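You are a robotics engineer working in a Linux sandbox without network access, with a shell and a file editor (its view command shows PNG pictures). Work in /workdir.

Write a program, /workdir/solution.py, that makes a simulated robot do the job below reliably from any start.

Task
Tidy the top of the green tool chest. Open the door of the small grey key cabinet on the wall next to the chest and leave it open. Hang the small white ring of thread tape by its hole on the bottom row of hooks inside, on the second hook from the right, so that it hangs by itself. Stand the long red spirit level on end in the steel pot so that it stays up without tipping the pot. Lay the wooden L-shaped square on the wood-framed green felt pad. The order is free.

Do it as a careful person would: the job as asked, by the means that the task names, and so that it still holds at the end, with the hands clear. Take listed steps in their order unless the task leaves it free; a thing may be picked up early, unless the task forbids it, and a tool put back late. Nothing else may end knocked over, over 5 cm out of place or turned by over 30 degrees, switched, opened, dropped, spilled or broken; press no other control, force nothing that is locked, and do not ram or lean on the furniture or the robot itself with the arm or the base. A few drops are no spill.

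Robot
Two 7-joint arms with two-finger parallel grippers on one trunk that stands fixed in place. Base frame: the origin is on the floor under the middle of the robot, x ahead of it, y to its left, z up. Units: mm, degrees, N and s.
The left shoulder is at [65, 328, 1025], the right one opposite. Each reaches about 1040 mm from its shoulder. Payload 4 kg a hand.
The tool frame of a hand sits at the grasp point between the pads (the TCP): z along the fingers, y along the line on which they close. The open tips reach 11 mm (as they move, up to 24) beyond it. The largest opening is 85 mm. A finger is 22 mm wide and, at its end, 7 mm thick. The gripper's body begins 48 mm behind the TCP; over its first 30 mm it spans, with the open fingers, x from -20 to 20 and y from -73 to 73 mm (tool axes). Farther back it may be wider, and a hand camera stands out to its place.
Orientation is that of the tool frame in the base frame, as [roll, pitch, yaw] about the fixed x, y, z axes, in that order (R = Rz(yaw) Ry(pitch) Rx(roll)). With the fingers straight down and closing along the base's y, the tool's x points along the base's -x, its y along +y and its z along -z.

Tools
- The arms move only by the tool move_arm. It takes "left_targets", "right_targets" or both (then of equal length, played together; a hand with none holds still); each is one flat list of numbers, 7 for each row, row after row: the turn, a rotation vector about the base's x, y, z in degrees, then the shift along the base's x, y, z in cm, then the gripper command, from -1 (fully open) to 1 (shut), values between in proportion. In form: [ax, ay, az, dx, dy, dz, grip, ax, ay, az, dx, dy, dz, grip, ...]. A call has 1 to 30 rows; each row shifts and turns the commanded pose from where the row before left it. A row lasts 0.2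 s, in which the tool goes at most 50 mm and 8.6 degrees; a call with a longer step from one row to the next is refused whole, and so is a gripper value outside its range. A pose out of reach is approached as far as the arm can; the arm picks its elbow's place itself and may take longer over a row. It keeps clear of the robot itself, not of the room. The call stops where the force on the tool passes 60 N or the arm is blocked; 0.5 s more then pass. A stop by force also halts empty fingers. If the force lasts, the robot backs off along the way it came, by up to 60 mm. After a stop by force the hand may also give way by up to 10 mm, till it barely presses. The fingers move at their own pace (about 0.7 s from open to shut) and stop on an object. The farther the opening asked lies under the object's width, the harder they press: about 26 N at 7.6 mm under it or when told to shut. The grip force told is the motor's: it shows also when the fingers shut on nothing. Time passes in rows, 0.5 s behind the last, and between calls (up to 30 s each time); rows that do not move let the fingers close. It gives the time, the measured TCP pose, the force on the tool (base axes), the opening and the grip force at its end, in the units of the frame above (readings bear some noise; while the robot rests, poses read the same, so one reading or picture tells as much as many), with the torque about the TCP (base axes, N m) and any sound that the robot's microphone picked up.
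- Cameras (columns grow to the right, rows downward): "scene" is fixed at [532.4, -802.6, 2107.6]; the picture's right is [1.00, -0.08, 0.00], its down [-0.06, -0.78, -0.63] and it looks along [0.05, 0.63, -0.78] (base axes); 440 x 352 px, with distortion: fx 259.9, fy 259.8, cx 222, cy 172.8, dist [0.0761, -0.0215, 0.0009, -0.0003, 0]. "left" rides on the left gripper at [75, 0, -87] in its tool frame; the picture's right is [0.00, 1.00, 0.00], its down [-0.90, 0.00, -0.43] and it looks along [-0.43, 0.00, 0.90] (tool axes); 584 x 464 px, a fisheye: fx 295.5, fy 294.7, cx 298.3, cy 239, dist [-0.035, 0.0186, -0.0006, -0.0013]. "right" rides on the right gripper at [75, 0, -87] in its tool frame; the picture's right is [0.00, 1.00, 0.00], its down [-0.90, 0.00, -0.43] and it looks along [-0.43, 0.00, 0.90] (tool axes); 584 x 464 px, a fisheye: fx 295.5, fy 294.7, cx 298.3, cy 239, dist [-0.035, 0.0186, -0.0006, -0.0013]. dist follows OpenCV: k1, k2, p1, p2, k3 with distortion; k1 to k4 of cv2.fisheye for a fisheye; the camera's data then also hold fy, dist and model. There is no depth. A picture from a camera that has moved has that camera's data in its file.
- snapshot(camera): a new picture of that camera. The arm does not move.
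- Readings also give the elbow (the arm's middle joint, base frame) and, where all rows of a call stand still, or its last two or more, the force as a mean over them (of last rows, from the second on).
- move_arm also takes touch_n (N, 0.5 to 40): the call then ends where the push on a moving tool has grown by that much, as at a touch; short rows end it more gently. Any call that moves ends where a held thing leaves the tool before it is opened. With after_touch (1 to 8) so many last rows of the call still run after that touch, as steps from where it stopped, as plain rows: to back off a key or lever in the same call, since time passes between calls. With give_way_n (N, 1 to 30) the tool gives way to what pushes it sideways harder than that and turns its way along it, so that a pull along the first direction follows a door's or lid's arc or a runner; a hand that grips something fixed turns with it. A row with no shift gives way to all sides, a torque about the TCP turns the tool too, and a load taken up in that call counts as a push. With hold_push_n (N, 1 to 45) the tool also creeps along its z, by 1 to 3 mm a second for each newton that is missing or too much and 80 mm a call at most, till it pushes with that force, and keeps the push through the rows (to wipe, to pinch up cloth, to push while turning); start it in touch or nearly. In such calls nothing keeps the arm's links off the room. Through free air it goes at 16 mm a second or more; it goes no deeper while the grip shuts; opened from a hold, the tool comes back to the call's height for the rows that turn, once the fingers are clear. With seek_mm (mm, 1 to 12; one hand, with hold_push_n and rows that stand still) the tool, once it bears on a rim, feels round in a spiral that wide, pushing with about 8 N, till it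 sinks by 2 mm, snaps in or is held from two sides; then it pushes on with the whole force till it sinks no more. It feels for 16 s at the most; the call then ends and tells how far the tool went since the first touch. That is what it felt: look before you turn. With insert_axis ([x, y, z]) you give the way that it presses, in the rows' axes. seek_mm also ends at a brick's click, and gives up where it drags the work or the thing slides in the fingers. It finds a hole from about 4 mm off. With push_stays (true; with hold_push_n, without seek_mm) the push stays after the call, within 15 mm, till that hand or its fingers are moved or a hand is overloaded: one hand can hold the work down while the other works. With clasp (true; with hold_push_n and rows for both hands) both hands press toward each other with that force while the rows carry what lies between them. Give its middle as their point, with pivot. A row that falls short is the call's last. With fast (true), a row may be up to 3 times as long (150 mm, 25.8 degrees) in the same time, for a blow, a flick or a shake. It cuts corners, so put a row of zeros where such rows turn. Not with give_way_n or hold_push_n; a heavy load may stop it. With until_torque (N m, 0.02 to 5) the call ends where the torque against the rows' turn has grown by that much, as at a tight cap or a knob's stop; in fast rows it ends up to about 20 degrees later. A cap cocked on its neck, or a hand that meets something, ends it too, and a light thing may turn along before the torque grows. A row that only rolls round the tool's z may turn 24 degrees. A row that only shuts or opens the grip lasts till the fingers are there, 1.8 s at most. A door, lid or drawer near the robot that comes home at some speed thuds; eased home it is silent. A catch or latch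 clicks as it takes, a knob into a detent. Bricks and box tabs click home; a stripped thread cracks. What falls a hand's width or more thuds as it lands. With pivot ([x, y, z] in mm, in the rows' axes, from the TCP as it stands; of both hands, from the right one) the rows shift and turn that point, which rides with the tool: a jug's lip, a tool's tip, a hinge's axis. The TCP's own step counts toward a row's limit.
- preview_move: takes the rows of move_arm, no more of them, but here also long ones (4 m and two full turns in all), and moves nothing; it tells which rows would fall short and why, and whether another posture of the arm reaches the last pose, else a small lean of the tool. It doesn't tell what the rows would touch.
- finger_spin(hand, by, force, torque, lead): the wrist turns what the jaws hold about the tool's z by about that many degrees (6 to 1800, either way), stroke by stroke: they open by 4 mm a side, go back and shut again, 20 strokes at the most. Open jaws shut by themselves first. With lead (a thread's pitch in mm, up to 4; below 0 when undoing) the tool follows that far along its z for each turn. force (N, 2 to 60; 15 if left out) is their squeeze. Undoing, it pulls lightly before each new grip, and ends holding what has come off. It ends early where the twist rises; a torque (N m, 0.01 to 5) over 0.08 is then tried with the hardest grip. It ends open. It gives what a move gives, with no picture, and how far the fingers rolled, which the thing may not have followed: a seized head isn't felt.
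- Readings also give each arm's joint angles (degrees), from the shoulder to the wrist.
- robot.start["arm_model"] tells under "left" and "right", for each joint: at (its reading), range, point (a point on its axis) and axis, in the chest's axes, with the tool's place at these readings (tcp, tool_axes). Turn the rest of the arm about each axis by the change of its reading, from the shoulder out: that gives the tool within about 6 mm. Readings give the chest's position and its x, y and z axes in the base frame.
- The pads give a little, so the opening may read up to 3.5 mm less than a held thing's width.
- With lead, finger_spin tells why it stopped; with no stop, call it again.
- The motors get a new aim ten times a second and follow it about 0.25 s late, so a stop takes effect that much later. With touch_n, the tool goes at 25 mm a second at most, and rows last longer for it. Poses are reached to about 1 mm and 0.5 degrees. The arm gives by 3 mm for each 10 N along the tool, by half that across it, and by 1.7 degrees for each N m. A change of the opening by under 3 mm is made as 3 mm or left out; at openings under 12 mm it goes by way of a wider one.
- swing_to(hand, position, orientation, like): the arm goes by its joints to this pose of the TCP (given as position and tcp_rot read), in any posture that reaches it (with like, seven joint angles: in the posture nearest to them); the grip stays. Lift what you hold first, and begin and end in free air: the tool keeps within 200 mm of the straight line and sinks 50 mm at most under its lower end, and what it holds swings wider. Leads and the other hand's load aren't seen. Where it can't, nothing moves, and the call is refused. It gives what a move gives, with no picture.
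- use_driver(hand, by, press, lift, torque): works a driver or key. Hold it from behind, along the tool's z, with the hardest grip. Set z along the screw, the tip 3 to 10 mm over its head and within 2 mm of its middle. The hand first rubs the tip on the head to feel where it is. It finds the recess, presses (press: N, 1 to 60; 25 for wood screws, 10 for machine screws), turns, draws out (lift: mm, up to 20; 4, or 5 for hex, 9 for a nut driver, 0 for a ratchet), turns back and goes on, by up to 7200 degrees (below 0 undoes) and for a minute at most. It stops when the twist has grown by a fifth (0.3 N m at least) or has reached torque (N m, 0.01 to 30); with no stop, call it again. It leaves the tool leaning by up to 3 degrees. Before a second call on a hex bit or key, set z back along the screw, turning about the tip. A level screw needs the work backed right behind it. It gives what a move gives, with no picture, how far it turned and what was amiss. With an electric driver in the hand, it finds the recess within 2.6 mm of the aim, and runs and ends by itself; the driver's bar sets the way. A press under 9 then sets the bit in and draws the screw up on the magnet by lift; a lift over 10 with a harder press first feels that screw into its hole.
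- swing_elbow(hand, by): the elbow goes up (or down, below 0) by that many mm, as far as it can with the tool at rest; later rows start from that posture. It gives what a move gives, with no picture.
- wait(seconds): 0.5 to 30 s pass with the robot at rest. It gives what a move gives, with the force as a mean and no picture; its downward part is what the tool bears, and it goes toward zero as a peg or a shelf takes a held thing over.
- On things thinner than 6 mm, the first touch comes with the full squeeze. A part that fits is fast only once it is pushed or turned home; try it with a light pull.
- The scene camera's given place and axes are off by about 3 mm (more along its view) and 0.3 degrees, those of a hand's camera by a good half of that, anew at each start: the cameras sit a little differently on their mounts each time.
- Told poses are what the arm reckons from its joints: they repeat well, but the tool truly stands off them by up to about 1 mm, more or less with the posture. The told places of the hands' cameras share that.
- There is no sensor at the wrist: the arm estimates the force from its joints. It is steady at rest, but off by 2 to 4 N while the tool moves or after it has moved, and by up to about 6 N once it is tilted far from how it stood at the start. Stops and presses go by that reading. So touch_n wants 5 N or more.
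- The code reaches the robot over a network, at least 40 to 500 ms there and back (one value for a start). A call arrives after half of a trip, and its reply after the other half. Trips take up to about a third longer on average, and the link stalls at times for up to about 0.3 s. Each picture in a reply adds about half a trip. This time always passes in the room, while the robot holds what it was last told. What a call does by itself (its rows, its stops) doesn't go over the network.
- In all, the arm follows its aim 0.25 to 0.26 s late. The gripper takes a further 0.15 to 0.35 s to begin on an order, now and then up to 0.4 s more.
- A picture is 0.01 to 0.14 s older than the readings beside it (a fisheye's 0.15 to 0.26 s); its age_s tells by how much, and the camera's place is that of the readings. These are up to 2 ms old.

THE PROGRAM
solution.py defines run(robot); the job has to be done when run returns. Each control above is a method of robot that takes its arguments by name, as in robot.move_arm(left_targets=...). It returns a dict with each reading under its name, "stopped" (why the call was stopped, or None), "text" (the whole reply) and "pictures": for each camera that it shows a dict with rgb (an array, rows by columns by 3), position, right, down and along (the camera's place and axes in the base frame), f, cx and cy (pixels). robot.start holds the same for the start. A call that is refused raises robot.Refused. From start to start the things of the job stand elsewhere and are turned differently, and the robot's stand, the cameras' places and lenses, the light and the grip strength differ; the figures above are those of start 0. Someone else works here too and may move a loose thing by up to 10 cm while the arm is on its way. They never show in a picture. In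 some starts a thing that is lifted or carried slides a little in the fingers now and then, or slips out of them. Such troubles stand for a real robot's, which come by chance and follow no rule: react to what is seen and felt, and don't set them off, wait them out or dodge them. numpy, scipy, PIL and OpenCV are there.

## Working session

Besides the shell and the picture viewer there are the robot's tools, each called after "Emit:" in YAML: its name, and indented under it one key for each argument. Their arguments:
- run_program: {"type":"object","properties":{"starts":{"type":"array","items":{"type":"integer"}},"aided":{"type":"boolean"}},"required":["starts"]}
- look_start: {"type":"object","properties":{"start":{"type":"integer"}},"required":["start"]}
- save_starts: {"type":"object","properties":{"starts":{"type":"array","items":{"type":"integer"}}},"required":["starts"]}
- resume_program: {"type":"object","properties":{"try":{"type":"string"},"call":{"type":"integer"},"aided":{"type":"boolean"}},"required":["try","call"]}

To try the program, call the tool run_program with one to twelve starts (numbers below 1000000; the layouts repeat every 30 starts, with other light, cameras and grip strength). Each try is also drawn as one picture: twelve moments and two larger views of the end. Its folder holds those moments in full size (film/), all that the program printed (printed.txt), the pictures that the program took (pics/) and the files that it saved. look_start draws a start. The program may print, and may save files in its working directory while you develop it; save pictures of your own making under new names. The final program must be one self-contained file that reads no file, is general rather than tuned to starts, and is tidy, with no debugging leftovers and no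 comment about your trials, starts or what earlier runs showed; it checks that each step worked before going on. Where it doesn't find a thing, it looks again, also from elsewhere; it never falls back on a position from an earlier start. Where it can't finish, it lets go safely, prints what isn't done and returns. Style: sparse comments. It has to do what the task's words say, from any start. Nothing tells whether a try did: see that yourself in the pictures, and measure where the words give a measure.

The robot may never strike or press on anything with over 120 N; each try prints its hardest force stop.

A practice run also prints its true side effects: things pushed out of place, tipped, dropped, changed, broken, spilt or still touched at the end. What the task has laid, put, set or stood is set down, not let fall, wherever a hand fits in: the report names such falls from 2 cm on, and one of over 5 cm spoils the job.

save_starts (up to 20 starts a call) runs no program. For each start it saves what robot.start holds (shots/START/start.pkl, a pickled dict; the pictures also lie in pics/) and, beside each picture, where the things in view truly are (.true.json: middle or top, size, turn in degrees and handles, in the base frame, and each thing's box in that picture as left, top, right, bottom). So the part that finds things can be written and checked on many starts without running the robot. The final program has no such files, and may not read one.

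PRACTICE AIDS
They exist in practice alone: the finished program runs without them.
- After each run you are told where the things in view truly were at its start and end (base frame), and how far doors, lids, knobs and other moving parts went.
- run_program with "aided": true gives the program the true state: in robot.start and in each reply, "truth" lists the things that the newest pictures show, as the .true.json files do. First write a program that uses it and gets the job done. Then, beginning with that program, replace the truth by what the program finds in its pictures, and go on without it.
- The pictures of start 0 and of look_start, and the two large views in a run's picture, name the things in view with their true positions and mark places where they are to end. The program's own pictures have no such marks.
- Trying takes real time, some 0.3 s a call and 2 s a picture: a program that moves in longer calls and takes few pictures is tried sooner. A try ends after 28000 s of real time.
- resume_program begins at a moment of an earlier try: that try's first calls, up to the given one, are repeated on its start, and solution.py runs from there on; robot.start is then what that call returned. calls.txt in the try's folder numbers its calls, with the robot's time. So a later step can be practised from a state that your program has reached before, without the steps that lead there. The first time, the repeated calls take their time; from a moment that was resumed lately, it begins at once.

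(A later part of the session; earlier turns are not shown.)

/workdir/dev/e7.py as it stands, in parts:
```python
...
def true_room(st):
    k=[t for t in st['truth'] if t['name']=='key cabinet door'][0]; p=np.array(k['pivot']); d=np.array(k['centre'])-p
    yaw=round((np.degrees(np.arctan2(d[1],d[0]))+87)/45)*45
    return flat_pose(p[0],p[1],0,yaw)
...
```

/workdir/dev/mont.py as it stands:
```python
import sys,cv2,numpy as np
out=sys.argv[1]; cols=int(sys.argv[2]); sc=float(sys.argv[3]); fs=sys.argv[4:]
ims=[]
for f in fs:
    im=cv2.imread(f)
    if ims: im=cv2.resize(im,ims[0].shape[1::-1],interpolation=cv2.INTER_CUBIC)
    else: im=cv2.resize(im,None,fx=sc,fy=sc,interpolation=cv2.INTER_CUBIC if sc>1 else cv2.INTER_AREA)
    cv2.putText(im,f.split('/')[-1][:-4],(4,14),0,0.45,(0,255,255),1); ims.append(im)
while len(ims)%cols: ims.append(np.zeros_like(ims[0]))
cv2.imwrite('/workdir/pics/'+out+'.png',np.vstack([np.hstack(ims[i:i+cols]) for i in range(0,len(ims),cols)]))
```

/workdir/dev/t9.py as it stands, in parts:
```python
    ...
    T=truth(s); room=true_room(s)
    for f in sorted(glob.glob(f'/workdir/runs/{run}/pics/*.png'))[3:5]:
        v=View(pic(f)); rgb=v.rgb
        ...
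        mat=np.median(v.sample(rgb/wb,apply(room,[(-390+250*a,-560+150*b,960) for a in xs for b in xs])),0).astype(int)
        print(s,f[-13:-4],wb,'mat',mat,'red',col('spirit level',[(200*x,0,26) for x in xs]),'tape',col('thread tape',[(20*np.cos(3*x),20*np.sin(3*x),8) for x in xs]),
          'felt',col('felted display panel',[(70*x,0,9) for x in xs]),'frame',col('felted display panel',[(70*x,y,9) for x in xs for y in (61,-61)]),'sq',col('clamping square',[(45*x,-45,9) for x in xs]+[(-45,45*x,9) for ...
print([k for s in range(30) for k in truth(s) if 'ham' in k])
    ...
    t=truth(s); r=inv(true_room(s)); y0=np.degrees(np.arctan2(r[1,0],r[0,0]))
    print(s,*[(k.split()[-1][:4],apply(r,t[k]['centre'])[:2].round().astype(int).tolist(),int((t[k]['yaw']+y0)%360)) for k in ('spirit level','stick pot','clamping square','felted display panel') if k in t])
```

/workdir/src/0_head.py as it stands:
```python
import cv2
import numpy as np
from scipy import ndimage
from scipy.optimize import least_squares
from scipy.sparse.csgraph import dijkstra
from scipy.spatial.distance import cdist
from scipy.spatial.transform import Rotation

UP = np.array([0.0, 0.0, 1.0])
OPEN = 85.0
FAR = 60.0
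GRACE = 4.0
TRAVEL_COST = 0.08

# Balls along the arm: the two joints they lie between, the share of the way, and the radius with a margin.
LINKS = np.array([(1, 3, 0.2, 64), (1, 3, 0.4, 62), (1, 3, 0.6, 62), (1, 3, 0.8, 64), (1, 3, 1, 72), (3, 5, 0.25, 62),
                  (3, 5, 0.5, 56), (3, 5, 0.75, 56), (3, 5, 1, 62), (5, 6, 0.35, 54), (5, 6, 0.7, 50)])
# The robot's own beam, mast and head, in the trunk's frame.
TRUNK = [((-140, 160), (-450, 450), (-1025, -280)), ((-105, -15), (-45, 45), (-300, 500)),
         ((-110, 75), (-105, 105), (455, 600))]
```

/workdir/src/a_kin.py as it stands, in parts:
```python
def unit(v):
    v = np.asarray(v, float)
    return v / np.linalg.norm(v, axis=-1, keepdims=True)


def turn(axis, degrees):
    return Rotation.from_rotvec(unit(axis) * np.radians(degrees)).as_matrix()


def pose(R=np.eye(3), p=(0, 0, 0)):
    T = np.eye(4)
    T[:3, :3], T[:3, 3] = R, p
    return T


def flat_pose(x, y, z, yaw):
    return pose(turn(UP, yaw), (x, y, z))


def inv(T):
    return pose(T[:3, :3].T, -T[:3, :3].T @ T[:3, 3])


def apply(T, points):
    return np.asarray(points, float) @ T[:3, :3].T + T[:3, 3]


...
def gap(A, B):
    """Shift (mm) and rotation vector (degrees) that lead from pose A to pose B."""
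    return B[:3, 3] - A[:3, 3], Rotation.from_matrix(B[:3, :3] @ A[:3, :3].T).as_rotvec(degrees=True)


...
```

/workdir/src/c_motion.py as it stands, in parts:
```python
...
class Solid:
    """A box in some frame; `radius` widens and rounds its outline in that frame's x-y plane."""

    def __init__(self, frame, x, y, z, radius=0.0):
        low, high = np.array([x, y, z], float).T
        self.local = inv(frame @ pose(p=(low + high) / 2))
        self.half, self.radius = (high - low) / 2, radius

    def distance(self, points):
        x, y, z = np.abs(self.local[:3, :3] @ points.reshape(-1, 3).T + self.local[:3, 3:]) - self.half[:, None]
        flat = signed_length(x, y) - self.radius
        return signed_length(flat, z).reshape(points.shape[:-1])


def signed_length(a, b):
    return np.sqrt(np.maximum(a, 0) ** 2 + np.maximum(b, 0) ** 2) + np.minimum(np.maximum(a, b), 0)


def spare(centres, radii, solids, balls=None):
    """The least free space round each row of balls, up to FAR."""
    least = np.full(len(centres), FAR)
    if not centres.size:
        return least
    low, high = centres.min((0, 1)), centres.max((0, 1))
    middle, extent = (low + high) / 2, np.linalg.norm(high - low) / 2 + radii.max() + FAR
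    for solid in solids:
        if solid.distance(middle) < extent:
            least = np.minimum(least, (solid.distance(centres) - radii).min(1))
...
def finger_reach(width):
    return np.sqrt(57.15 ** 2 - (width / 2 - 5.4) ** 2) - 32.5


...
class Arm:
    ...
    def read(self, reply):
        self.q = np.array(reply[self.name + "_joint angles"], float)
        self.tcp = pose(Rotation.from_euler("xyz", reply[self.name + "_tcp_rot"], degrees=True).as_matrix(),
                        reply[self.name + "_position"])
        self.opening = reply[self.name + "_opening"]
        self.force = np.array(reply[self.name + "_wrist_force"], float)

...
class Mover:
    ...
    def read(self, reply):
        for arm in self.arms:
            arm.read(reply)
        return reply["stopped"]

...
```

View /workdir/pics/a.png

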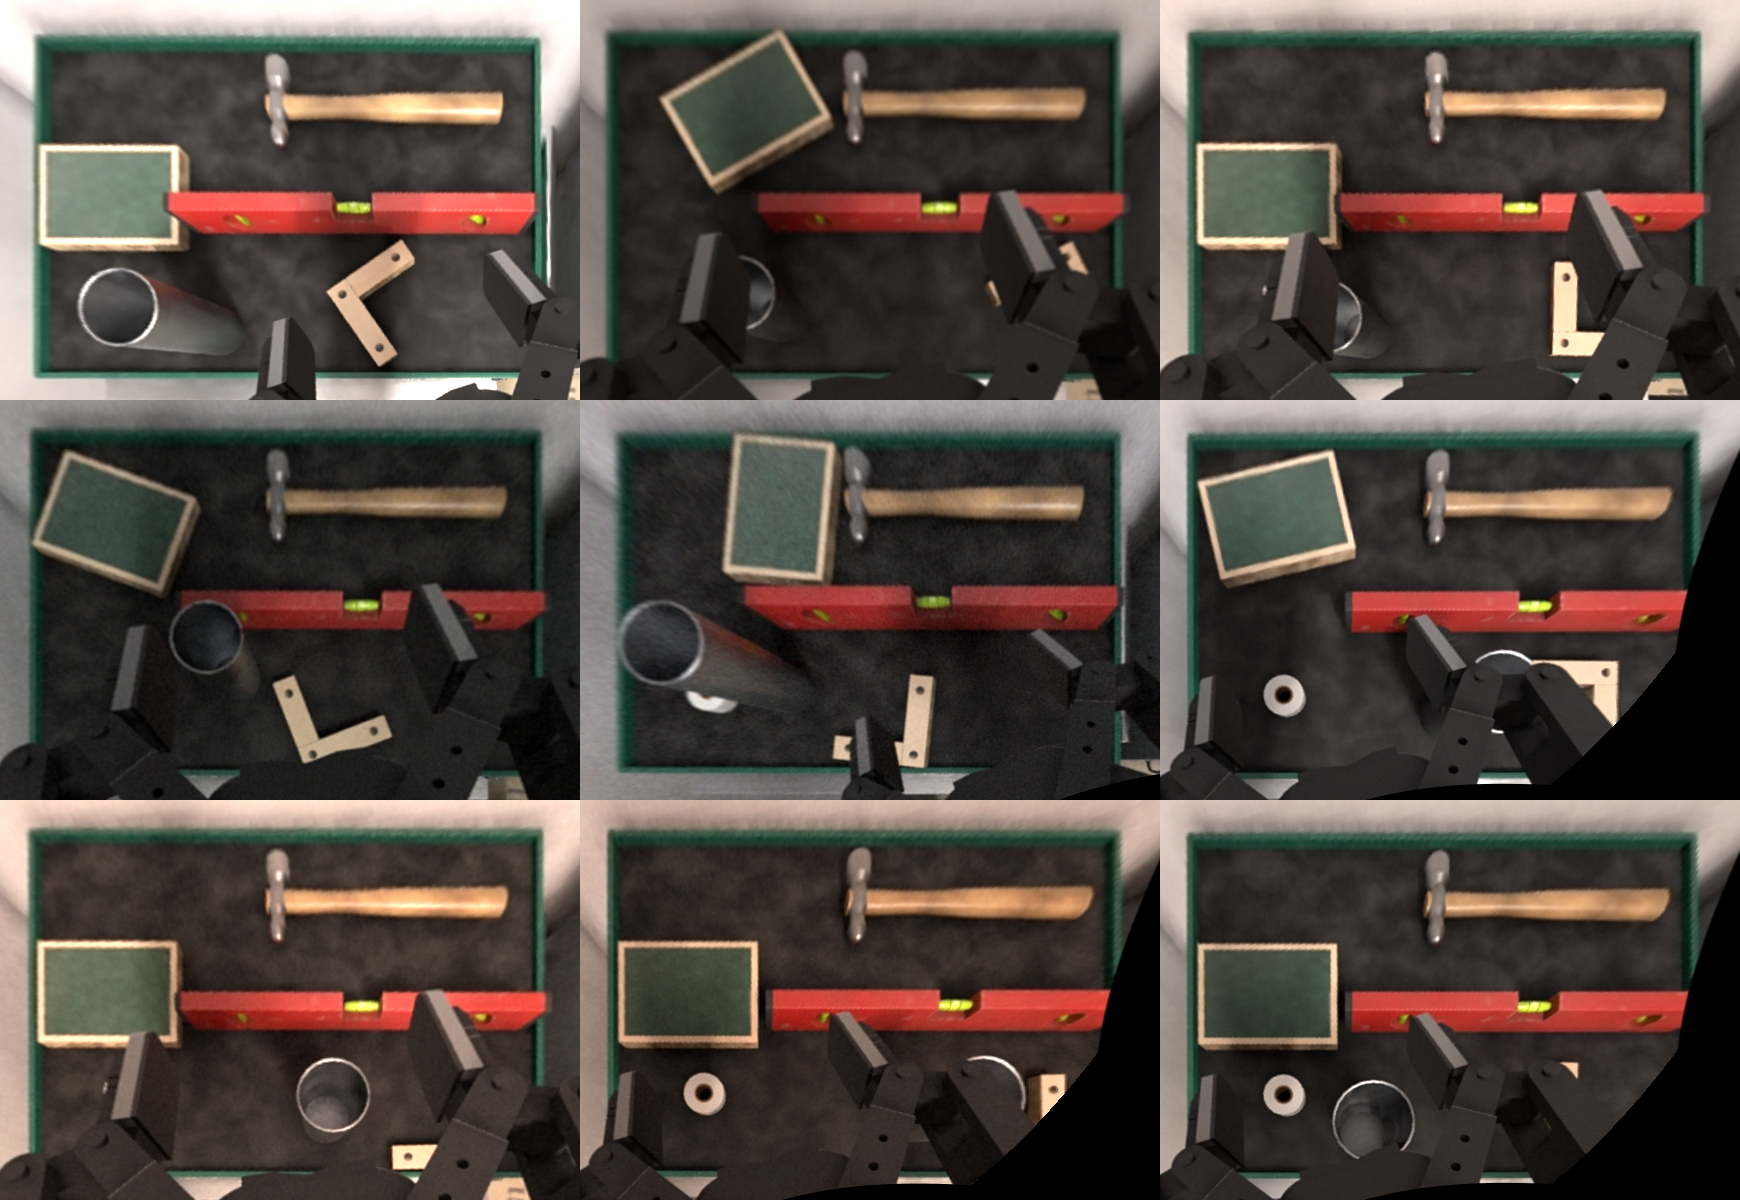

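```bash
cd /workdir && python - <<'E'
s=open('src/c_motion.py').read()
s=s.replace('''        return signed_length(flat, z).reshape(points.shape[:-1])
''','''        return signed_length(flat, z).reshape(points.shape[:-1])

    def blocks(self, eye, points, grow=0.0):
        """Which of the points it hides from the eye."""
        e = apply(self.local, eye)
        d = apply(self.local, points) - e + 1e-7
        half = self.half + [self.radius, self.radius, 0] + grow
        a, b = (-half - e) / d, (half - e) / d
        enter, leave = np.minimum(a, b).max(-1), np.maximum(a, b).min(-1)
        if self.radius:
            square = d[..., 0] ** 2 + d[..., 1] ** 2
            middle = -(d[..., :2] @ e[:2]) / square
            span = np.sqrt(np.maximum(middle ** 2 - (e[:2] @ e[:2] - half[0] ** 2) / square, 0))
            enter, leave = np.maximum(enter, middle - span), np.minimum(leave, middle + span)
        return np.maximum(enter, 0) < np.minimum(leave, 1)
''')
s=s.replace('''    """A box in some frame; `radius` widens and rounds its outline in that frame's x-y plane."""''','''    """A box in some frame or, with a radius and no extent in x and y, a cylinder along its z."""''')
open('src/c_motion.py','w').write(s)
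E
cat > src/b_view.py <<'E'


def ramp(values, low, high):
    return np.clip((values - low) / (high - low), 0, 1)


class View:
    """A picture with its camera, and the parts of the robot that stood in its way."""

    def __init__(self, picture, blockers=()):
        self.blockers = list(blockers)
        axes = Rotation.from_matrix(np.column_stack([picture["right"], picture["down"], picture["along"]]))
        self.pose = pose(axes.as_matrix(), picture["position"])
        self.eye = self.pose[:3, 3]
        self.focal = np.array([picture["f"], picture.get("fy", picture["f"])])
        self.centre = np.array([picture["cx"], picture["cy"]])
        self.dist = np.array(picture.get("dist", np.zeros(5)), float)
        self.fisheye = picture.get("model") == "fisheye"
        rgb = cv2.GaussianBlur(np.asarray(picture["rgb"], np.float32), None, 0.7)
        lit = rgb[rgb.min(2) > 20]
        self.rgb = rgb / np.median(lit / lit.mean(1, keepdims=True), 0)
        r, g, b = np.moveaxis(self.rgb, 2, 0)
        self.channels = {"light": (g + b) / 2, "dark": -(g + b) / 2, "red": r - g, "green": 2 * (g - r)}

    def project(self, points):
        x, y, z = np.moveaxis((np.asarray(points, float) - self.eye) @ self.pose[:3, :3], -1, 0)
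        d = self.dist
        if self.fisheye:
            r = np.hypot(x, y) + 1e-9
            t = np.arctan2(r, z)
            t2 = t * t
            s = t * (1 + t2 * (d[0] + t2 * (d[1] + t2 * (d[2] + t2 * d[3])))) / r
            return np.stack([x * s, y * s], -1) * self.focal + self.centre
        x, y = x / np.maximum(z, 1), y / np.maximum(z, 1)
        r2 = x * x + y * y
        s = 1 + r2 * (d[0] + r2 * (d[1] + r2 * d[4]))
        u = x * s + 2 * d[2] * x * y + d[3] * (r2 + 2 * x * x)
        v = y * s + d[2] * (r2 + 2 * y * y) + 2 * d[3] * x * y
        return np.stack([u, v], -1) * self.focal + self.centre

    def sees(self, points, solids=()):
        uv = self.project(points)
        seen = unit(points - self.eye) @ self.pose[:3, 2] > (0.54 if self.fisheye else 0.62)
        seen &= (uv > 3).all(-1) & (uv < np.array(self.rgb.shape[1::-1]) - 4).all(-1)
        for solid in self.blockers + list(solids):
            seen[seen] = ~solid.blocks(self.eye, points[seen], 1.5)
        return seen


def sample(image, uv):
    return ndimage.map_coordinates(image, [uv[..., 1], uv[..., 0]], order=1, mode="nearest")
E
cat > src/d_shapes.py <<'E'


# How an edge looks: a step down to the outside, a step either way, a bright line, a line of either shade.
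STEP, SEAM, RIDGE, WIRE = range(4)


def circle(radius, count, centre=(0, 0)):
    a = np.linspace(0, 2 * np.pi, count, endpoint=False)
    return np.column_stack([np.cos(a), np.sin(a)]) * radius + centre


def rectangle(x, y):
    return np.array([(x[0], y[0]), (x[1], y[0]), (x[1], y[1]), (x[0], y[1])], float)


def edge(p, q, face, other_face, out, kind, spacing):
    """Samples of a straight edge: place, direction, the normals of its two faces, its outward side, its kind."""
    p, q = np.array(p, float), np.array(q, float)
    n = max(1, round(np.linalg.norm(q - p) / spacing))
    return [np.array([p + (q - p) * (k + 0.5) / n, unit(q - p), face, other_face, out, (kind, 0, 0)]) for k in range(n)]


def sides(outline):
    outline = np.array(outline, float)
    ahead = np.roll(outline, -1, 0)
    normals = np.cross(np.pad(unit(ahead - outline), ((0, 0), (0, 1))), UP)
    return zip(outline, ahead, normals, np.roll(normals, 1, 0))


def prism(outline, low, high, spacing=6, kind=STEP):
    rows = []
    for p, q, side, before in sides(outline):
        rows += edge((*p, high), (*q, high), UP, side, side + UP, kind, spacing)
        rows += edge((*p, low), (*q, low), -UP, side, side - UP, kind, spacing)
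        rows += edge((*p, low), (*p, high), before, side, before + side, kind, spacing)
    return rows


def mark(outline, z, up=1, spacing=6, kind=STEP):
    """The outline of a darker patch on a face."""
    return [row for p, q, side, _ in sides(outline)
            for row in edge((*p, z), (*q, z), up * UP, 0 * UP, -side, kind, spacing)]


class Shape:
    """The edges of a body as they show in one colour channel, and the boxes that fill it."""

    def __init__(self, edges, boxes, channel="light", contrast=12):
        self.edges, self.boxes, self.channel, self.contrast = np.array(edges), boxes, channel, contrast

    def solids(self, T):
        return [Solid(T, *box) for box in self.boxes]

    def showing(self, T, view, solids):
        """Places, directions, outward sides and kinds of the edges that stand out in the view."""
        points, vectors = apply(T, self.edges[:, 0]), self.edges[:, 1:5] @ T[:3, :3].T
        facing = (vectors[:, 1:3] * unit(view.eye - points)[:, None]).sum(2) > 0.02
        keep = facing[:, 0] != facing[:, 1]
        keep[keep] = view.sees(points[keep], solids)
        for solid in self.solids(T):
            keep[keep] = ~solid.blocks(view.eye, points[keep], -0.8)
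        return points[keep], vectors[keep, 0], vectors[keep, 3], self.edges[keep, 5, 0].astype(int)


def hook_wire(k):
    return [(x, HOOK_STEP * k, z) for x, z in ((-4.5, 0), (-4.5, -11), (-7, -17), (-12.5, -19.5), (-19, -18), (-25, -12))]


TAPE = Shape(prism(circle(27, 48), -8, 8, 4) + mark(circle(12, 28), 8) + mark(circle(12, 28), -8, -1),
             [((0, 0), (0, 0), (-8, 8), 27)])
SQUARE = Shape(prism([(-60, -60), (60, -60), (60, -30), (-30, -30), (-30, 60), (-60, 60)], -9, 9, 4),
               [((-60, 60), (-60, -30), (-9, 9)), ((-60, -30), (-60, 60), (-9, 9))])
PAD = Shape(prism(rectangle((-90, 90), (-65, 65)), -9, 9, 8) + mark(rectangle((-81.5, 81.5), (-56.5, 56.5)), 9, 1, 8),
            [((-90, 90), (-65, 65), (-9, 9))])
POT = Shape(mark(circle(33.7, 60), 65, kind=RIDGE), [((0, 0), (0, 0), (-65, 65), 35)], contrast=6)
# The level's x runs along it, its y toward the notch of its middle vial, its z through its thickness.
LEVEL = Shape(prism([(-217, -26), (217, -26), (217, 26), (25, 26), (25, 0), (-25, 0), (-25, 26), (-217, 26)], -11, 11, 5),
              [((-225, -25), (-26, 26), (-11, 11)), ((25, 225), (-26, 26), (-11, 11)), ((-25, 25), (-26, 0), (-11, 11))],
              "red", 10)
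E
cat > src/e_sight.py <<'E'


def find_edges(shape, T, view, solids, span):
    """For each edge sample in view: its place, its normal in the picture, and how far off along that it shows."""
    points, along, out, kinds = shape.showing(T, view, solids)
    if not len(points):
        return points, np.zeros((0, 2)), np.zeros(0), np.zeros(0, bool)
    uv = view.project(points)
    along = unit(view.project(points + 0.2 * along) - uv + 1e-9)
    normals = along[:, ::-1] * [1, -1]
    normals *= np.where(((view.project(points + 0.2 * out) - uv) * normals).sum(1) < 0, -1, 1)[:, None]
    scale = view.focal[0] / np.linalg.norm(points - view.eye, axis=1)
    reach = np.maximum(span * scale, 2.5)
    offsets = np.arange(-np.ceil(reach.max()), np.ceil(reach.max()) + 0.1, 0.5)
    lines = uv[:, None] + offsets[:, None] * normals[:, None]

    def profile(shift):
        at = lines + (np.reshape(shift, (-1, 1)) * normals)[:, None]
        return sum(sample(view.channels[shape.channel], at + s * along[:, None]) for s in (-1.2, 1.2)) / 2

    wide = np.where(kinds < RIDGE, 1.3, np.maximum(2.2, 2.5 * scale))
    inner, outer = profile(-wide), profile(wide)
    step, ridge = inner - outer, profile(0) - (inner + outer) / 2
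    response = np.choose(kinds[:, None], [step, np.abs(step), ridge - np.abs(step) / 3, np.abs(ridge)])
    peaks = (response == ndimage.maximum_filter1d(response, 3)) & (np.abs(offsets) < reach[:, None])
    best = np.argmax(peaks * response * np.exp(-(offsets / reach[:, None]) ** 2), 1).clip(1, len(offsets) - 2)
    a, b, c = (response[np.arange(len(best)), best + k] for k in (-1, 0, 1))
    found = offsets[best] + np.clip(0.25 * (c - a) / np.maximum(2 * b - a - c, 1e-6), -0.5, 0.5)
    return points, normals, found, (b > shape.contrast) & (b >= np.maximum(a, c))


def fit(shape, T, views, freedom, solids=(), axes=np.eye(3), spans=(12, 8, 5, 3, 2)):
    """Lays the shape's edges on those in the pictures.

    `freedom` tells how far it may plausibly shift along and turn about the axes. Gives the pose,
    the share of the edge samples in view that were found there, and their number.
    """
    first, freedom, change = T, np.array(freedom, float), np.zeros(6)
    share = count = 0
    for span in spans:
        slopes, errors, clear, slack = [], [], [], []
        for view in views:
            points, normals, found, strong = find_edges(shape, T, view, solids, span)
            moves = [np.broadcast_to(a, points.shape) for a in axes.T]
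            moves += [np.cross(a, points - T[:3, 3]) * np.pi / 180 for a in axes.T]
            shifts = view.project(points + 0.1 * np.array(moves)) - view.project(points)
            slopes.append(10 * (shifts * normals).sum(2).T * freedom)
            errors.append(found)
            clear.append(strong)
            slack.append(0.6 + 0.3 * span * view.focal[0] / np.linalg.norm(points - view.eye, axis=1))
        slopes, errors, clear, slack = (np.concatenate(v) for v in (slopes, errors, clear, slack))
        if clear.sum() < 8:
            return T, 0.0, 0
        step = np.zeros(6)
        for widen in (4, 2, 1, 1):
            weights = clear / (1 + ((errors - slopes @ step) / (widen * slack)) ** 2) ** 2 / 4
            step = np.linalg.solve(slopes.T * weights @ slopes + np.eye(6), slopes.T * weights @ errors - change)
        change += step
        shift, rotation = (change * freedom).reshape(2, 3) @ axes.T
        T = pose(Rotation.from_rotvec(rotation, degrees=True).as_matrix() @ first[:3, :3], first[:3, 3] + shift)
        count = int((clear & (np.abs(errors - slopes @ step) < 1.3 * slack)).sum())
        share = count / len(errors)
    return T, share, count


def grid_points(frame, x, y, z, cell):
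    gx, gy = np.meshgrid(np.arange(*x, cell), np.arange(*y, cell))
    return apply(frame, np.stack([gx, gy, np.full(gx.shape, z)], -1))


def plan_view(views, points, solids, likeness):
    """How much each point of a plane looks like something, averaged over the views, and how many show it."""
    total, count = np.zeros(points.shape[:2]), np.zeros(points.shape[:2])
    for view in views:
        seen = view.sees(points, solids)
        if seen.sum() > 50:
            uv = view.project(points[seen])
            total[seen] += likeness(*(sample(view.rgb[..., k], uv) for k in range(3)))
            count += seen
    return total / np.maximum(count, 1), count


def best_matches(image, stamp, yaws, cell, keep):
    """The best (score, x, y, yaw) for a stamp of weighted points, in mm from the image's corner."""
    size = int(np.linalg.norm(stamp[:, :2], axis=1).max() / cell) + 3
    scores = []
    for yaw in yaws:
        kernel = np.zeros((2 * size + 1, 2 * size + 1), np.float32)
        u, v = np.round(stamp[:, :2] @ turn(UP, yaw)[:2, :2].T / cell + size).astype(int).T
        np.add.at(kernel, (v, u), stamp[:, 2])
        scores.append(cv2.filter2D(image.astype(np.float32), -1, cv2.GaussianBlur(kernel, None, 0.7),
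                                   borderType=cv2.BORDER_CONSTANT))
    best, which = np.max(scores, 0), np.argmax(scores, 0)
    v, u = np.nonzero(best == ndimage.maximum_filter(best, 9))
    order = np.argsort(-best[v, u])[:keep]
    return [(best[v[k], u[k]], u[k] * cell, v[k] * cell, yaws[which[v[k], u[k]]]) for k in order]


def top_stamp(shape, R, reach):
    """A stamp for the edges of the face that is uppermost when the shape is turned by R, and that face's height."""
    points, _, a, b, out = np.moveaxis(shape.edges[:, :5] @ R.T, 1, 0)
    height = points[:, 2].max()
    top = (points[:, 2] > height - 0.1) & (np.maximum(a[:, 2], b[:, 2]) > 0.9)
    points, out, line = points[top, :2], reach * unit(out[top, :2]), shape.edges[top, 5, 0] >= RIDGE
    stamp = np.vstack([np.column_stack([points - out, np.where(line, -0.5, 1)]), np.column_stack([points, line]),
                       np.column_stack([points + out, np.where(line, -0.5, -1)])])
    return stamp / [1, 1, top.sum()], height


def bright(r, g, b):
    return ramp((g + 4) / (np.percentile(g, 35) + 4), 1.4, 3)


def white(r, g, b):
    return bright(r, g, b) * ramp((r - b) / (r + b + 10), 0.11, 0.06)


def wood(r, g, b):
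    return bright(r, g, b) * ramp((r - b) / (r + b + 10), 0.03, 0.07) * (1 - red(r, g, b))


def red(r, g, b):
    return ramp((r - g) / (r + g + 10), 0.17, 0.3)


def green(r, g, b):
    return ramp((g - r) / (r + g + 15), 0.03, 0.15)


def hand_solids(tcp, width):
    """The parts of a gripper that its own camera sees."""
    tip, half = finger_reach(width), width / 2
    boxes = [((-12, 12), (half - 0.5, half + 9), (tip - 40, tip + 1)), ((-15, 15), (half - 2, half + 30), (tip - 62, tip - 35))]
    boxes += [((-20, 20), (y - 11, y + 11), (z - 11, z + 9))
              for y, z in np.linspace((half + 6, tip - 46), (14, -80), 5)]
    return [Solid(tcp, x, sorted(side * np.array(y)), z) for x, y, z in boxes for side in (1, -1)] \
        + [Solid(tcp, (-36, 36), (-45, 45), (-140, -72))]


def ball_solids(balls):
    return [Solid(pose(p=ball[:3]), (0, 0), (0, 0), (-0.8 * ball[3], 0.8 * ball[3]), 0.85 * ball[3]) for ball in balls]
E
sed -i 's/^HOOK_STEP.*//' src/0_head.py
cat > dev/common.py <<'E'
import sys,pickle,json,os,glob,time
for _f in sorted(glob.glob('/workdir/src/*.py')): exec(compile(open(_f).read(),_f,'exec'))
np.set_printoptions(precision=1,suppress=True,linewidth=170)
def start(s): return pickle.load(open(f'/workdir/shots/{s%30}/start.pkl','rb'))
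def truth(s):
    T={}
    for c in ['scene','left','right']:
        for t in json.load(open(f'/workdir/shots/{s%30}/pics/000_{c}.true.json'))['things']: T.setdefault(t['name'],t)
    return T
def true_room(s):
    k=truth(s)['key cabinet door']; p=np.array(k['pivot']); d=np.array(k['centre'])-p
    yaw=round((np.degrees(np.arctan2(d[1],d[0]))+87)/45)*45
    R=turn(UP,yaw); r=R.T@p; r=np.array([np.round((r[0]-40)/50)*50+40,np.round((r[1]+21)/50)*50-21,0])
    return pose(R,R@r)
NAMES={'tape':'thread tape','level':'spirit level','pot':'stick pot','square':'clamping square','pad':'felted display panel'}
def true_poses(s):
    T=truth(s); out={}
    for k,n in NAMES.items():
        if n in T: out[k]=flat_pose(*T[n]['centre'],T[n]['yaw'])
    if 'tape' not in out: out['tape']=true_room(s)@pose(p=(-180,-439,968))
    out['level']=out['level']@pose(turn([1,0,0],90))
    return out
def pic(f):
    f=f if f.startswith('/') else '/workdir/runs/'+f
    f=f.replace('.png','')
    d=json.load(open(f+'.json')); d['rgb']=cv2.imread(f+'.png')[:,:,::-1].copy(); return d
CAM=pose(np.column_stack([[0,1,0],unit([-.9026,0,-.4305]),unit([-.4305,0,.9026])]),[75,0,-87])
def hview(f,width=85):
    p=pic(f); v=View(p); v.raw=p['rgb']; v.tcp=v.pose@inv(CAM)
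    if v.fisheye: v.blockers=hand_solids(v.tcp,width)
    return v
def save(name,im): cv2.imwrite(f'/workdir/pics/{name}.png',np.clip(im,0,255).astype(np.uint8)[...,::-1] if im.ndim==3 else np.clip(im,0,255).astype(np.uint8))
def rgb_at(v,P):
    uv=v.project(P); return np.stack([sample(v.rgb[...,k],uv) for k in range(3)],-1)
def ortho(v,F,o,du,dv,nu,nv):
    return rgb_at(v,apply(F,np.array(o,float)+np.arange(nu)[None,:,None]*np.array(du,float)+np.arange(nv)[:,None,None]*np.array(dv,float)))
def grid(ims,cols):
    ims=list(ims)
    while len(ims)%cols: ims.append(np.zeros_like(ims[0]))
    return np.vstack([np.hstack(ims[i:i+cols]) for i in range(0,len(ims),cols)])
def overlay(v,items,k=1.5,gain=1.0,solids=(),crop=None):
    im=cv2.resize(np.clip(v.rgb*gain,0,255).astype(np.uint8),None,fx=k,fy=k,interpolation=cv2.INTER_CUBIC)
    for shape,T in items:
        P,n,f,ok=find_edges(shape,T,v,solids,2)
        if not len(P): continue
        for uv,o,d in zip(v.project(P),ok,f):
            cv2.circle(im,tuple(np.round((uv+.5)*k-.5).astype(int)),1,(0,255,0) if o and abs(d)<1.3 else (0,160,255) if o else (255,0,255),-1)
    if crop is not None:
        c=(v.project(crop[0])*k).astype(int); w,h=crop[1:]
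        im=np.pad(im,((2000,2000),(2000,2000),(0,0)))[c[1]-h//2+2000:c[1]+h//2+2000,c[0]-w//2+2000:c[0]+w//2+2000]
    return im
E
cat > dev/t11.py <<'E'
exec(open('/workdir/dev/common.py').read())
S={'tape':TAPE,'level':LEVEL,'pot':POT,'square':SQUARE,'pad':PAD}
ims=[]
for s,run in [(0,'005_start0')]+[(s,f'013_start{s}') for s in (1,4,7,14,19,27)]:
    P=true_poses(s); fs=sorted(glob.glob(f'/workdir/runs/{run}/pics/*.png'))[3:6]
    for f in fs:
        v=hview(f); line=f'{s} {f[-13:-4]}'; items=[]
        for k in P:
            so=[x for j in P if j!=k for x in S[j].solids(P[j])]
            T0=flat_pose(*(P[k][:3,3]+[5,-4,0]),3 if k!='level' else 1)@pose(P[k][:3,:3])
            T,sh,n=fit(S[k],T0,[v],(20,20,0,0,0,10 if k not in('tape','pot') else 0),so)
            d,r=gap(P[k],T); items.append((S[k],T))
            line+=f' | {k} {d[:2]} {r[2] if k not in ("tape","pot") else 0:.1f} {sh:.2f} {n}' if n else f' | {k} -'
        print(line)
        if (s,f) in [(0,fs[0]),(1,fs[1]),(7,fs[0]),(19,fs[1])]:
            im=overlay(v,items,1.5,1.3)
            g=np.mgrid[0:464:3,0:584:3]; import itertools
            n=cv2.fisheye.undistortPoints(np.stack([g[1],g[0]],-1).reshape(-1,1,2).astype(float),np.array([[v.focal[0],0,v.centre[0]],[0,v.focal[1],v.centre[1]],[0,0,1]]),v.dist).reshape(-1,2)
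            pts=apply(v.pose,unit(np.column_stack([n,np.ones(len(n))]))*400); se=v.sees(pts).reshape(g[0].shape)
            im[(g[0][~se]*1.5).astype(int),(g[1][~se]*1.5).astype(int)]=(255,255,0)
            ims.append(im)
save('a',grid(ims,2))
E
python dev/t11.py
```

```text
0 006_right | tape - | level [-0.6  2.6] -0.2 0.92 195 | pot [-2.8 -0.7] 0.0 1.00 60 | square [-1.3  0.9] -0.0 0.91 124 | pad [-1.9  0.1] -0.2 1.00 136
0 010_right | tape [-2. -1.] 0.0 1.00 42 | level [-2.9  1.7] -0.3 0.87 127 | pot [-1.8  0.2] 0.0 0.96 48 | square [-0.1 -4.7] 0.6 1.00 16 | pad [-1.9  0.6] -0.2 0.99 135
0 014_right | tape [-1.9 -0.8] 0.0 0.83 43 | level [-1.5 -1. ] 0.4 1.00 50 | pot [-1.1 -1.2] 0.0 1.00 11 | square - | pad [-1.6  0.1] -0.2 0.99 138
1 005_right | tape - | level [1.4 1.5] -0.0 0.91 151 | pot [1.9 3. ] 0.0 0.80 12 | square - | pad [3.6 2.5] -0.2 1.00 148
1 008_right | tape [1.3 3.2] 0.0 0.94 79 | level [0.8 1.6] -0.0 0.99 90 | pot [0.6 2.5] 0.0 0.98 59 | square - | pad [2.6 1.5] -0.1 1.00 148
1 015_right | tape - | level [1.6 2.8] -0.0 0.91 186 | pot [2.  4.7] 0.0 0.83 50 | square [-0.1  0.9] 0.5 0.88 35 | pad [3.8 3.7] -0.3 1.00 147
4 005_right | tape - | level [0.5 0.1] 0.0 0.91 150 | pot [0.5 0.8] 0.0 1.00 15 | square [-4.7 -2.2] 0.4 1.00 23 | pad [2. 0.] 0.2 0.98 119
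4 008_right | tape [0.5 0.8] 0.0 0.95 80 | level [-0.5  0.3] 0.1 0.93 125 | pot [-0.5  0.9] 0.0 0.84 41 | square - | pad [0.8 0.5] 0.0 1.00 148
4 015_right | tape [3.4 1.7] 0.0 0.93 14 | level [1. 0.] -0.0 0.93 190 | pot [1.3 1. ] 0.0 1.00 60 | square [-0.   0.5] -0.3 1.00 104 | pad [2.5 0.2] -0.0 1.00 136
7 /005_left | tape - | level [ 2.9 -0.5] -0.2 0.89 127 | pot [ 3.3 -0.1] 0.0 1.00 57 | square [ 2.8 -0.3] 0.2 0.80 98 | pad [ 3.7 -0. ] -0.1 0.89 132
7 /008_left | tape [3.1 0.5] 0.0 0.90 76 | level [ 2.6 -0.7] -0.0 0.86 112 | pot [2.8 0.2] 0.0 1.00 41 | square - | pad [3.2 0.3] -0.0 0.95 141
7 /012_left | tape [4.2 0.7] 0.0 0.96 70 | level [2.9 1.1] -0.1 0.91 172 | pot [2.9 0.3] 0.0 0.87 52 | square [3.2 0.8] 0.2 0.77 80 | pad [3.5 1. ] -0.1 0.88 119
14 005_right | tape - | level [ 3.3 -4.9] -0.1 0.91 153 | pot [ 3.7 -5.1] 0.0 0.83 19 | square [ 4.7 -4.9] -0.0 0.63 84 | pad [ 4.2 -5. ] -0.2 0.82 122
14 008_right | tape [ 3.2 -3.8] 0.0 0.89 75 | level [ 3.7 -1.9] 0.1 0.92 119 | pot [ 3.2 -3.2] 0.0 1.00 51 | square - | pad [ 3.3 -3.1] -0.3 0.97 143
14 013_right | tape [ 2.6 -5. ] 0.0 1.00 17 | level [ 4.3 -1.1] -0.1 0.85 176 | pot [ 0.7 -5. ] 0.0 0.88 53 | square [ 8.  -0.4] 0.1 0.60 54 | pad [ 2.6 -3.1] -0.2 0.95 132
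19 /006_left | tape - | level [-0.4 -0.3] 0.1 0.91 150 | pot [-1.4 -0. ] 0.0 1.00 60 | square [-0.5 -2.9] 0.4 0.85 34 | pad [-1.1  1.1] 0.3 1.00 148
19 /010_left | tape [-1.2  0.3] 0.0 0.96 81 | level [-0.  -1.4] 0.2 0.93 126 | pot - | square [-0.3 -2.9] 0.3 0.83 20 | pad [-0.3  0.9] 0.2 1.00 148
19 /015_left | tape [-1.3  0.7] 0.0 0.92 77 | level [-0.3  0.2] 0.2 0.92 190 | pot [-1.4  0.3] 0.0 1.00 60 | square [-0.7 -1.3] 0.3 1.00 115 | pad [-0.9  1.4] 0.2 0.99 147
27 005_right | tape - | level [-0.8 -1.8] -0.1 0.92 153 | pot [-0.6 -0.6] 0.0 1.00 60 | square - | pad [ 1.2 -2.9] 0.1 0.95 117
27 008_right | tape [ 0.1 -1.3] 0.0 0.96 81 | level [-1.9 -1.5] -0.0 0.93 129 | pot - | square - | pad [ 0.1 -2. ] -0.1 1.00 148
27 014_right | tape [ 2.5 -1.9] 0.0 0.93 76 | level [ 0.6 -2.3] -0.1 0.93 192 | pot [ 0.3 -1.1] 0.0 0.96 48 | square [-5.1 -0.7] -0.3 0.74 53 | pad [ 2.6 -2.9] -0.0 1.00 136
```

View /workdir/pics/a.png

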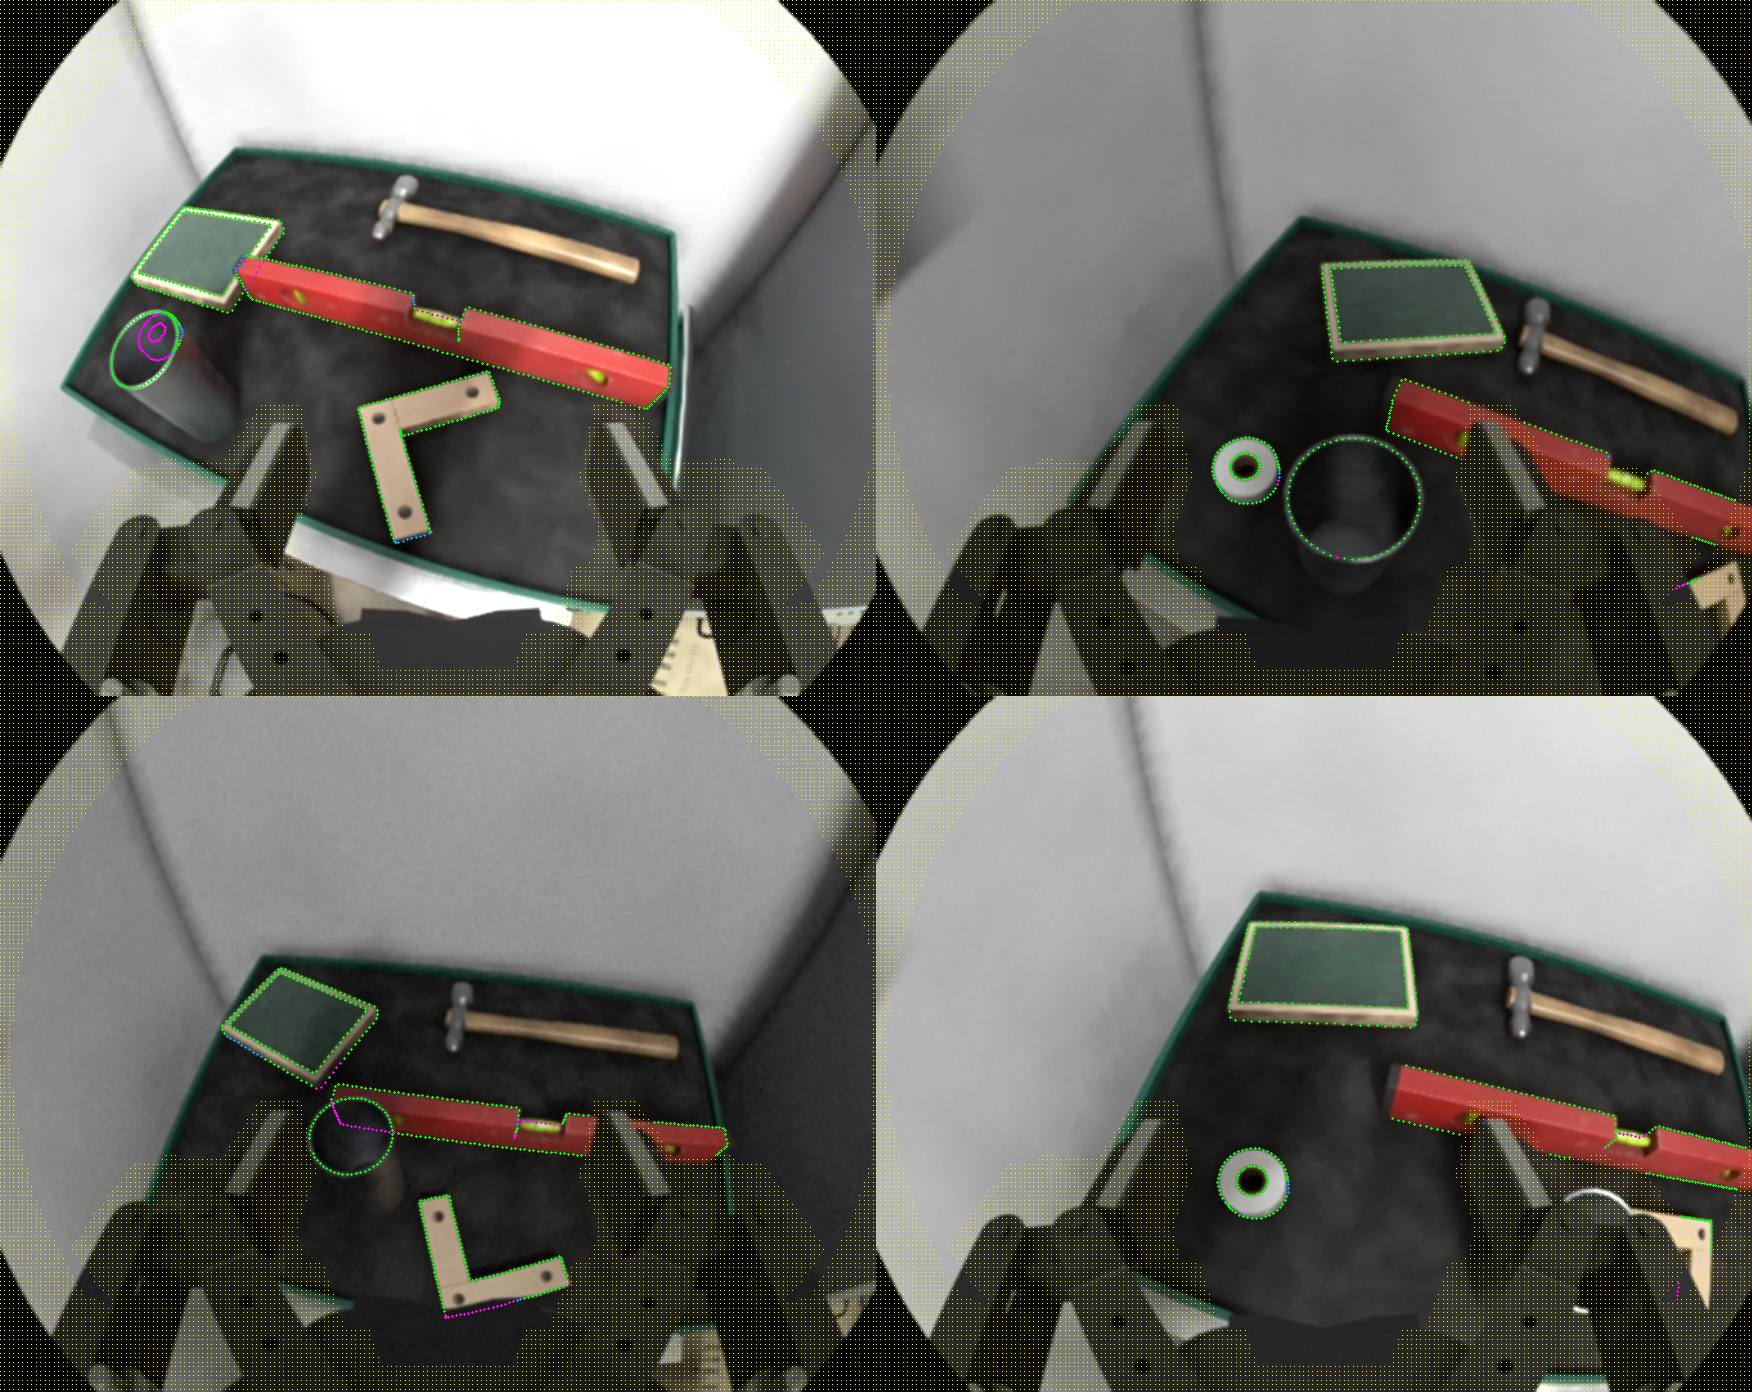

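```bash
cd /workdir && cat > dev/t12.py <<'E'
exec(open('/workdir/dev/common.py').read())
ims=[]
tip=finger_reach(85); print(tip)
def fingers(x=11,y0=42.5,y1=49.5,z0=tip-37.5,z1=tip):
    return Shape([r for y in ((y0,y1),(-y1,-y0)) for r in prism(rectangle((-x,x),y),z0,z1,2)],[((-x,x),y,(z0,z1)) for y in ((y0,y1),(-y1,-y0))],'dark')
F=fingers()
for f in ['013_start14/pics/000_right','013_start14/pics/018_right','013_start1/pics/021_right','013_start4/pics/000_left']:
    v=hview(f); v.blockers=[]; v.rgb=255*(v.raw/255.)**.6
    for side in (-1,1): ims.append(overlay(v,[(F,v.tcp)],5,1,crop=(apply(v.tcp,(0,side*47,-12)),440,560)))
save('a',grid(ims,4))
E
python dev/t12.py; python dev/mont.py m0 6 0.5 shots/{0,1,2,4,6,7,8,19,22}/pics/000_{left,right}.png
```

```text
10.970823548674574
```

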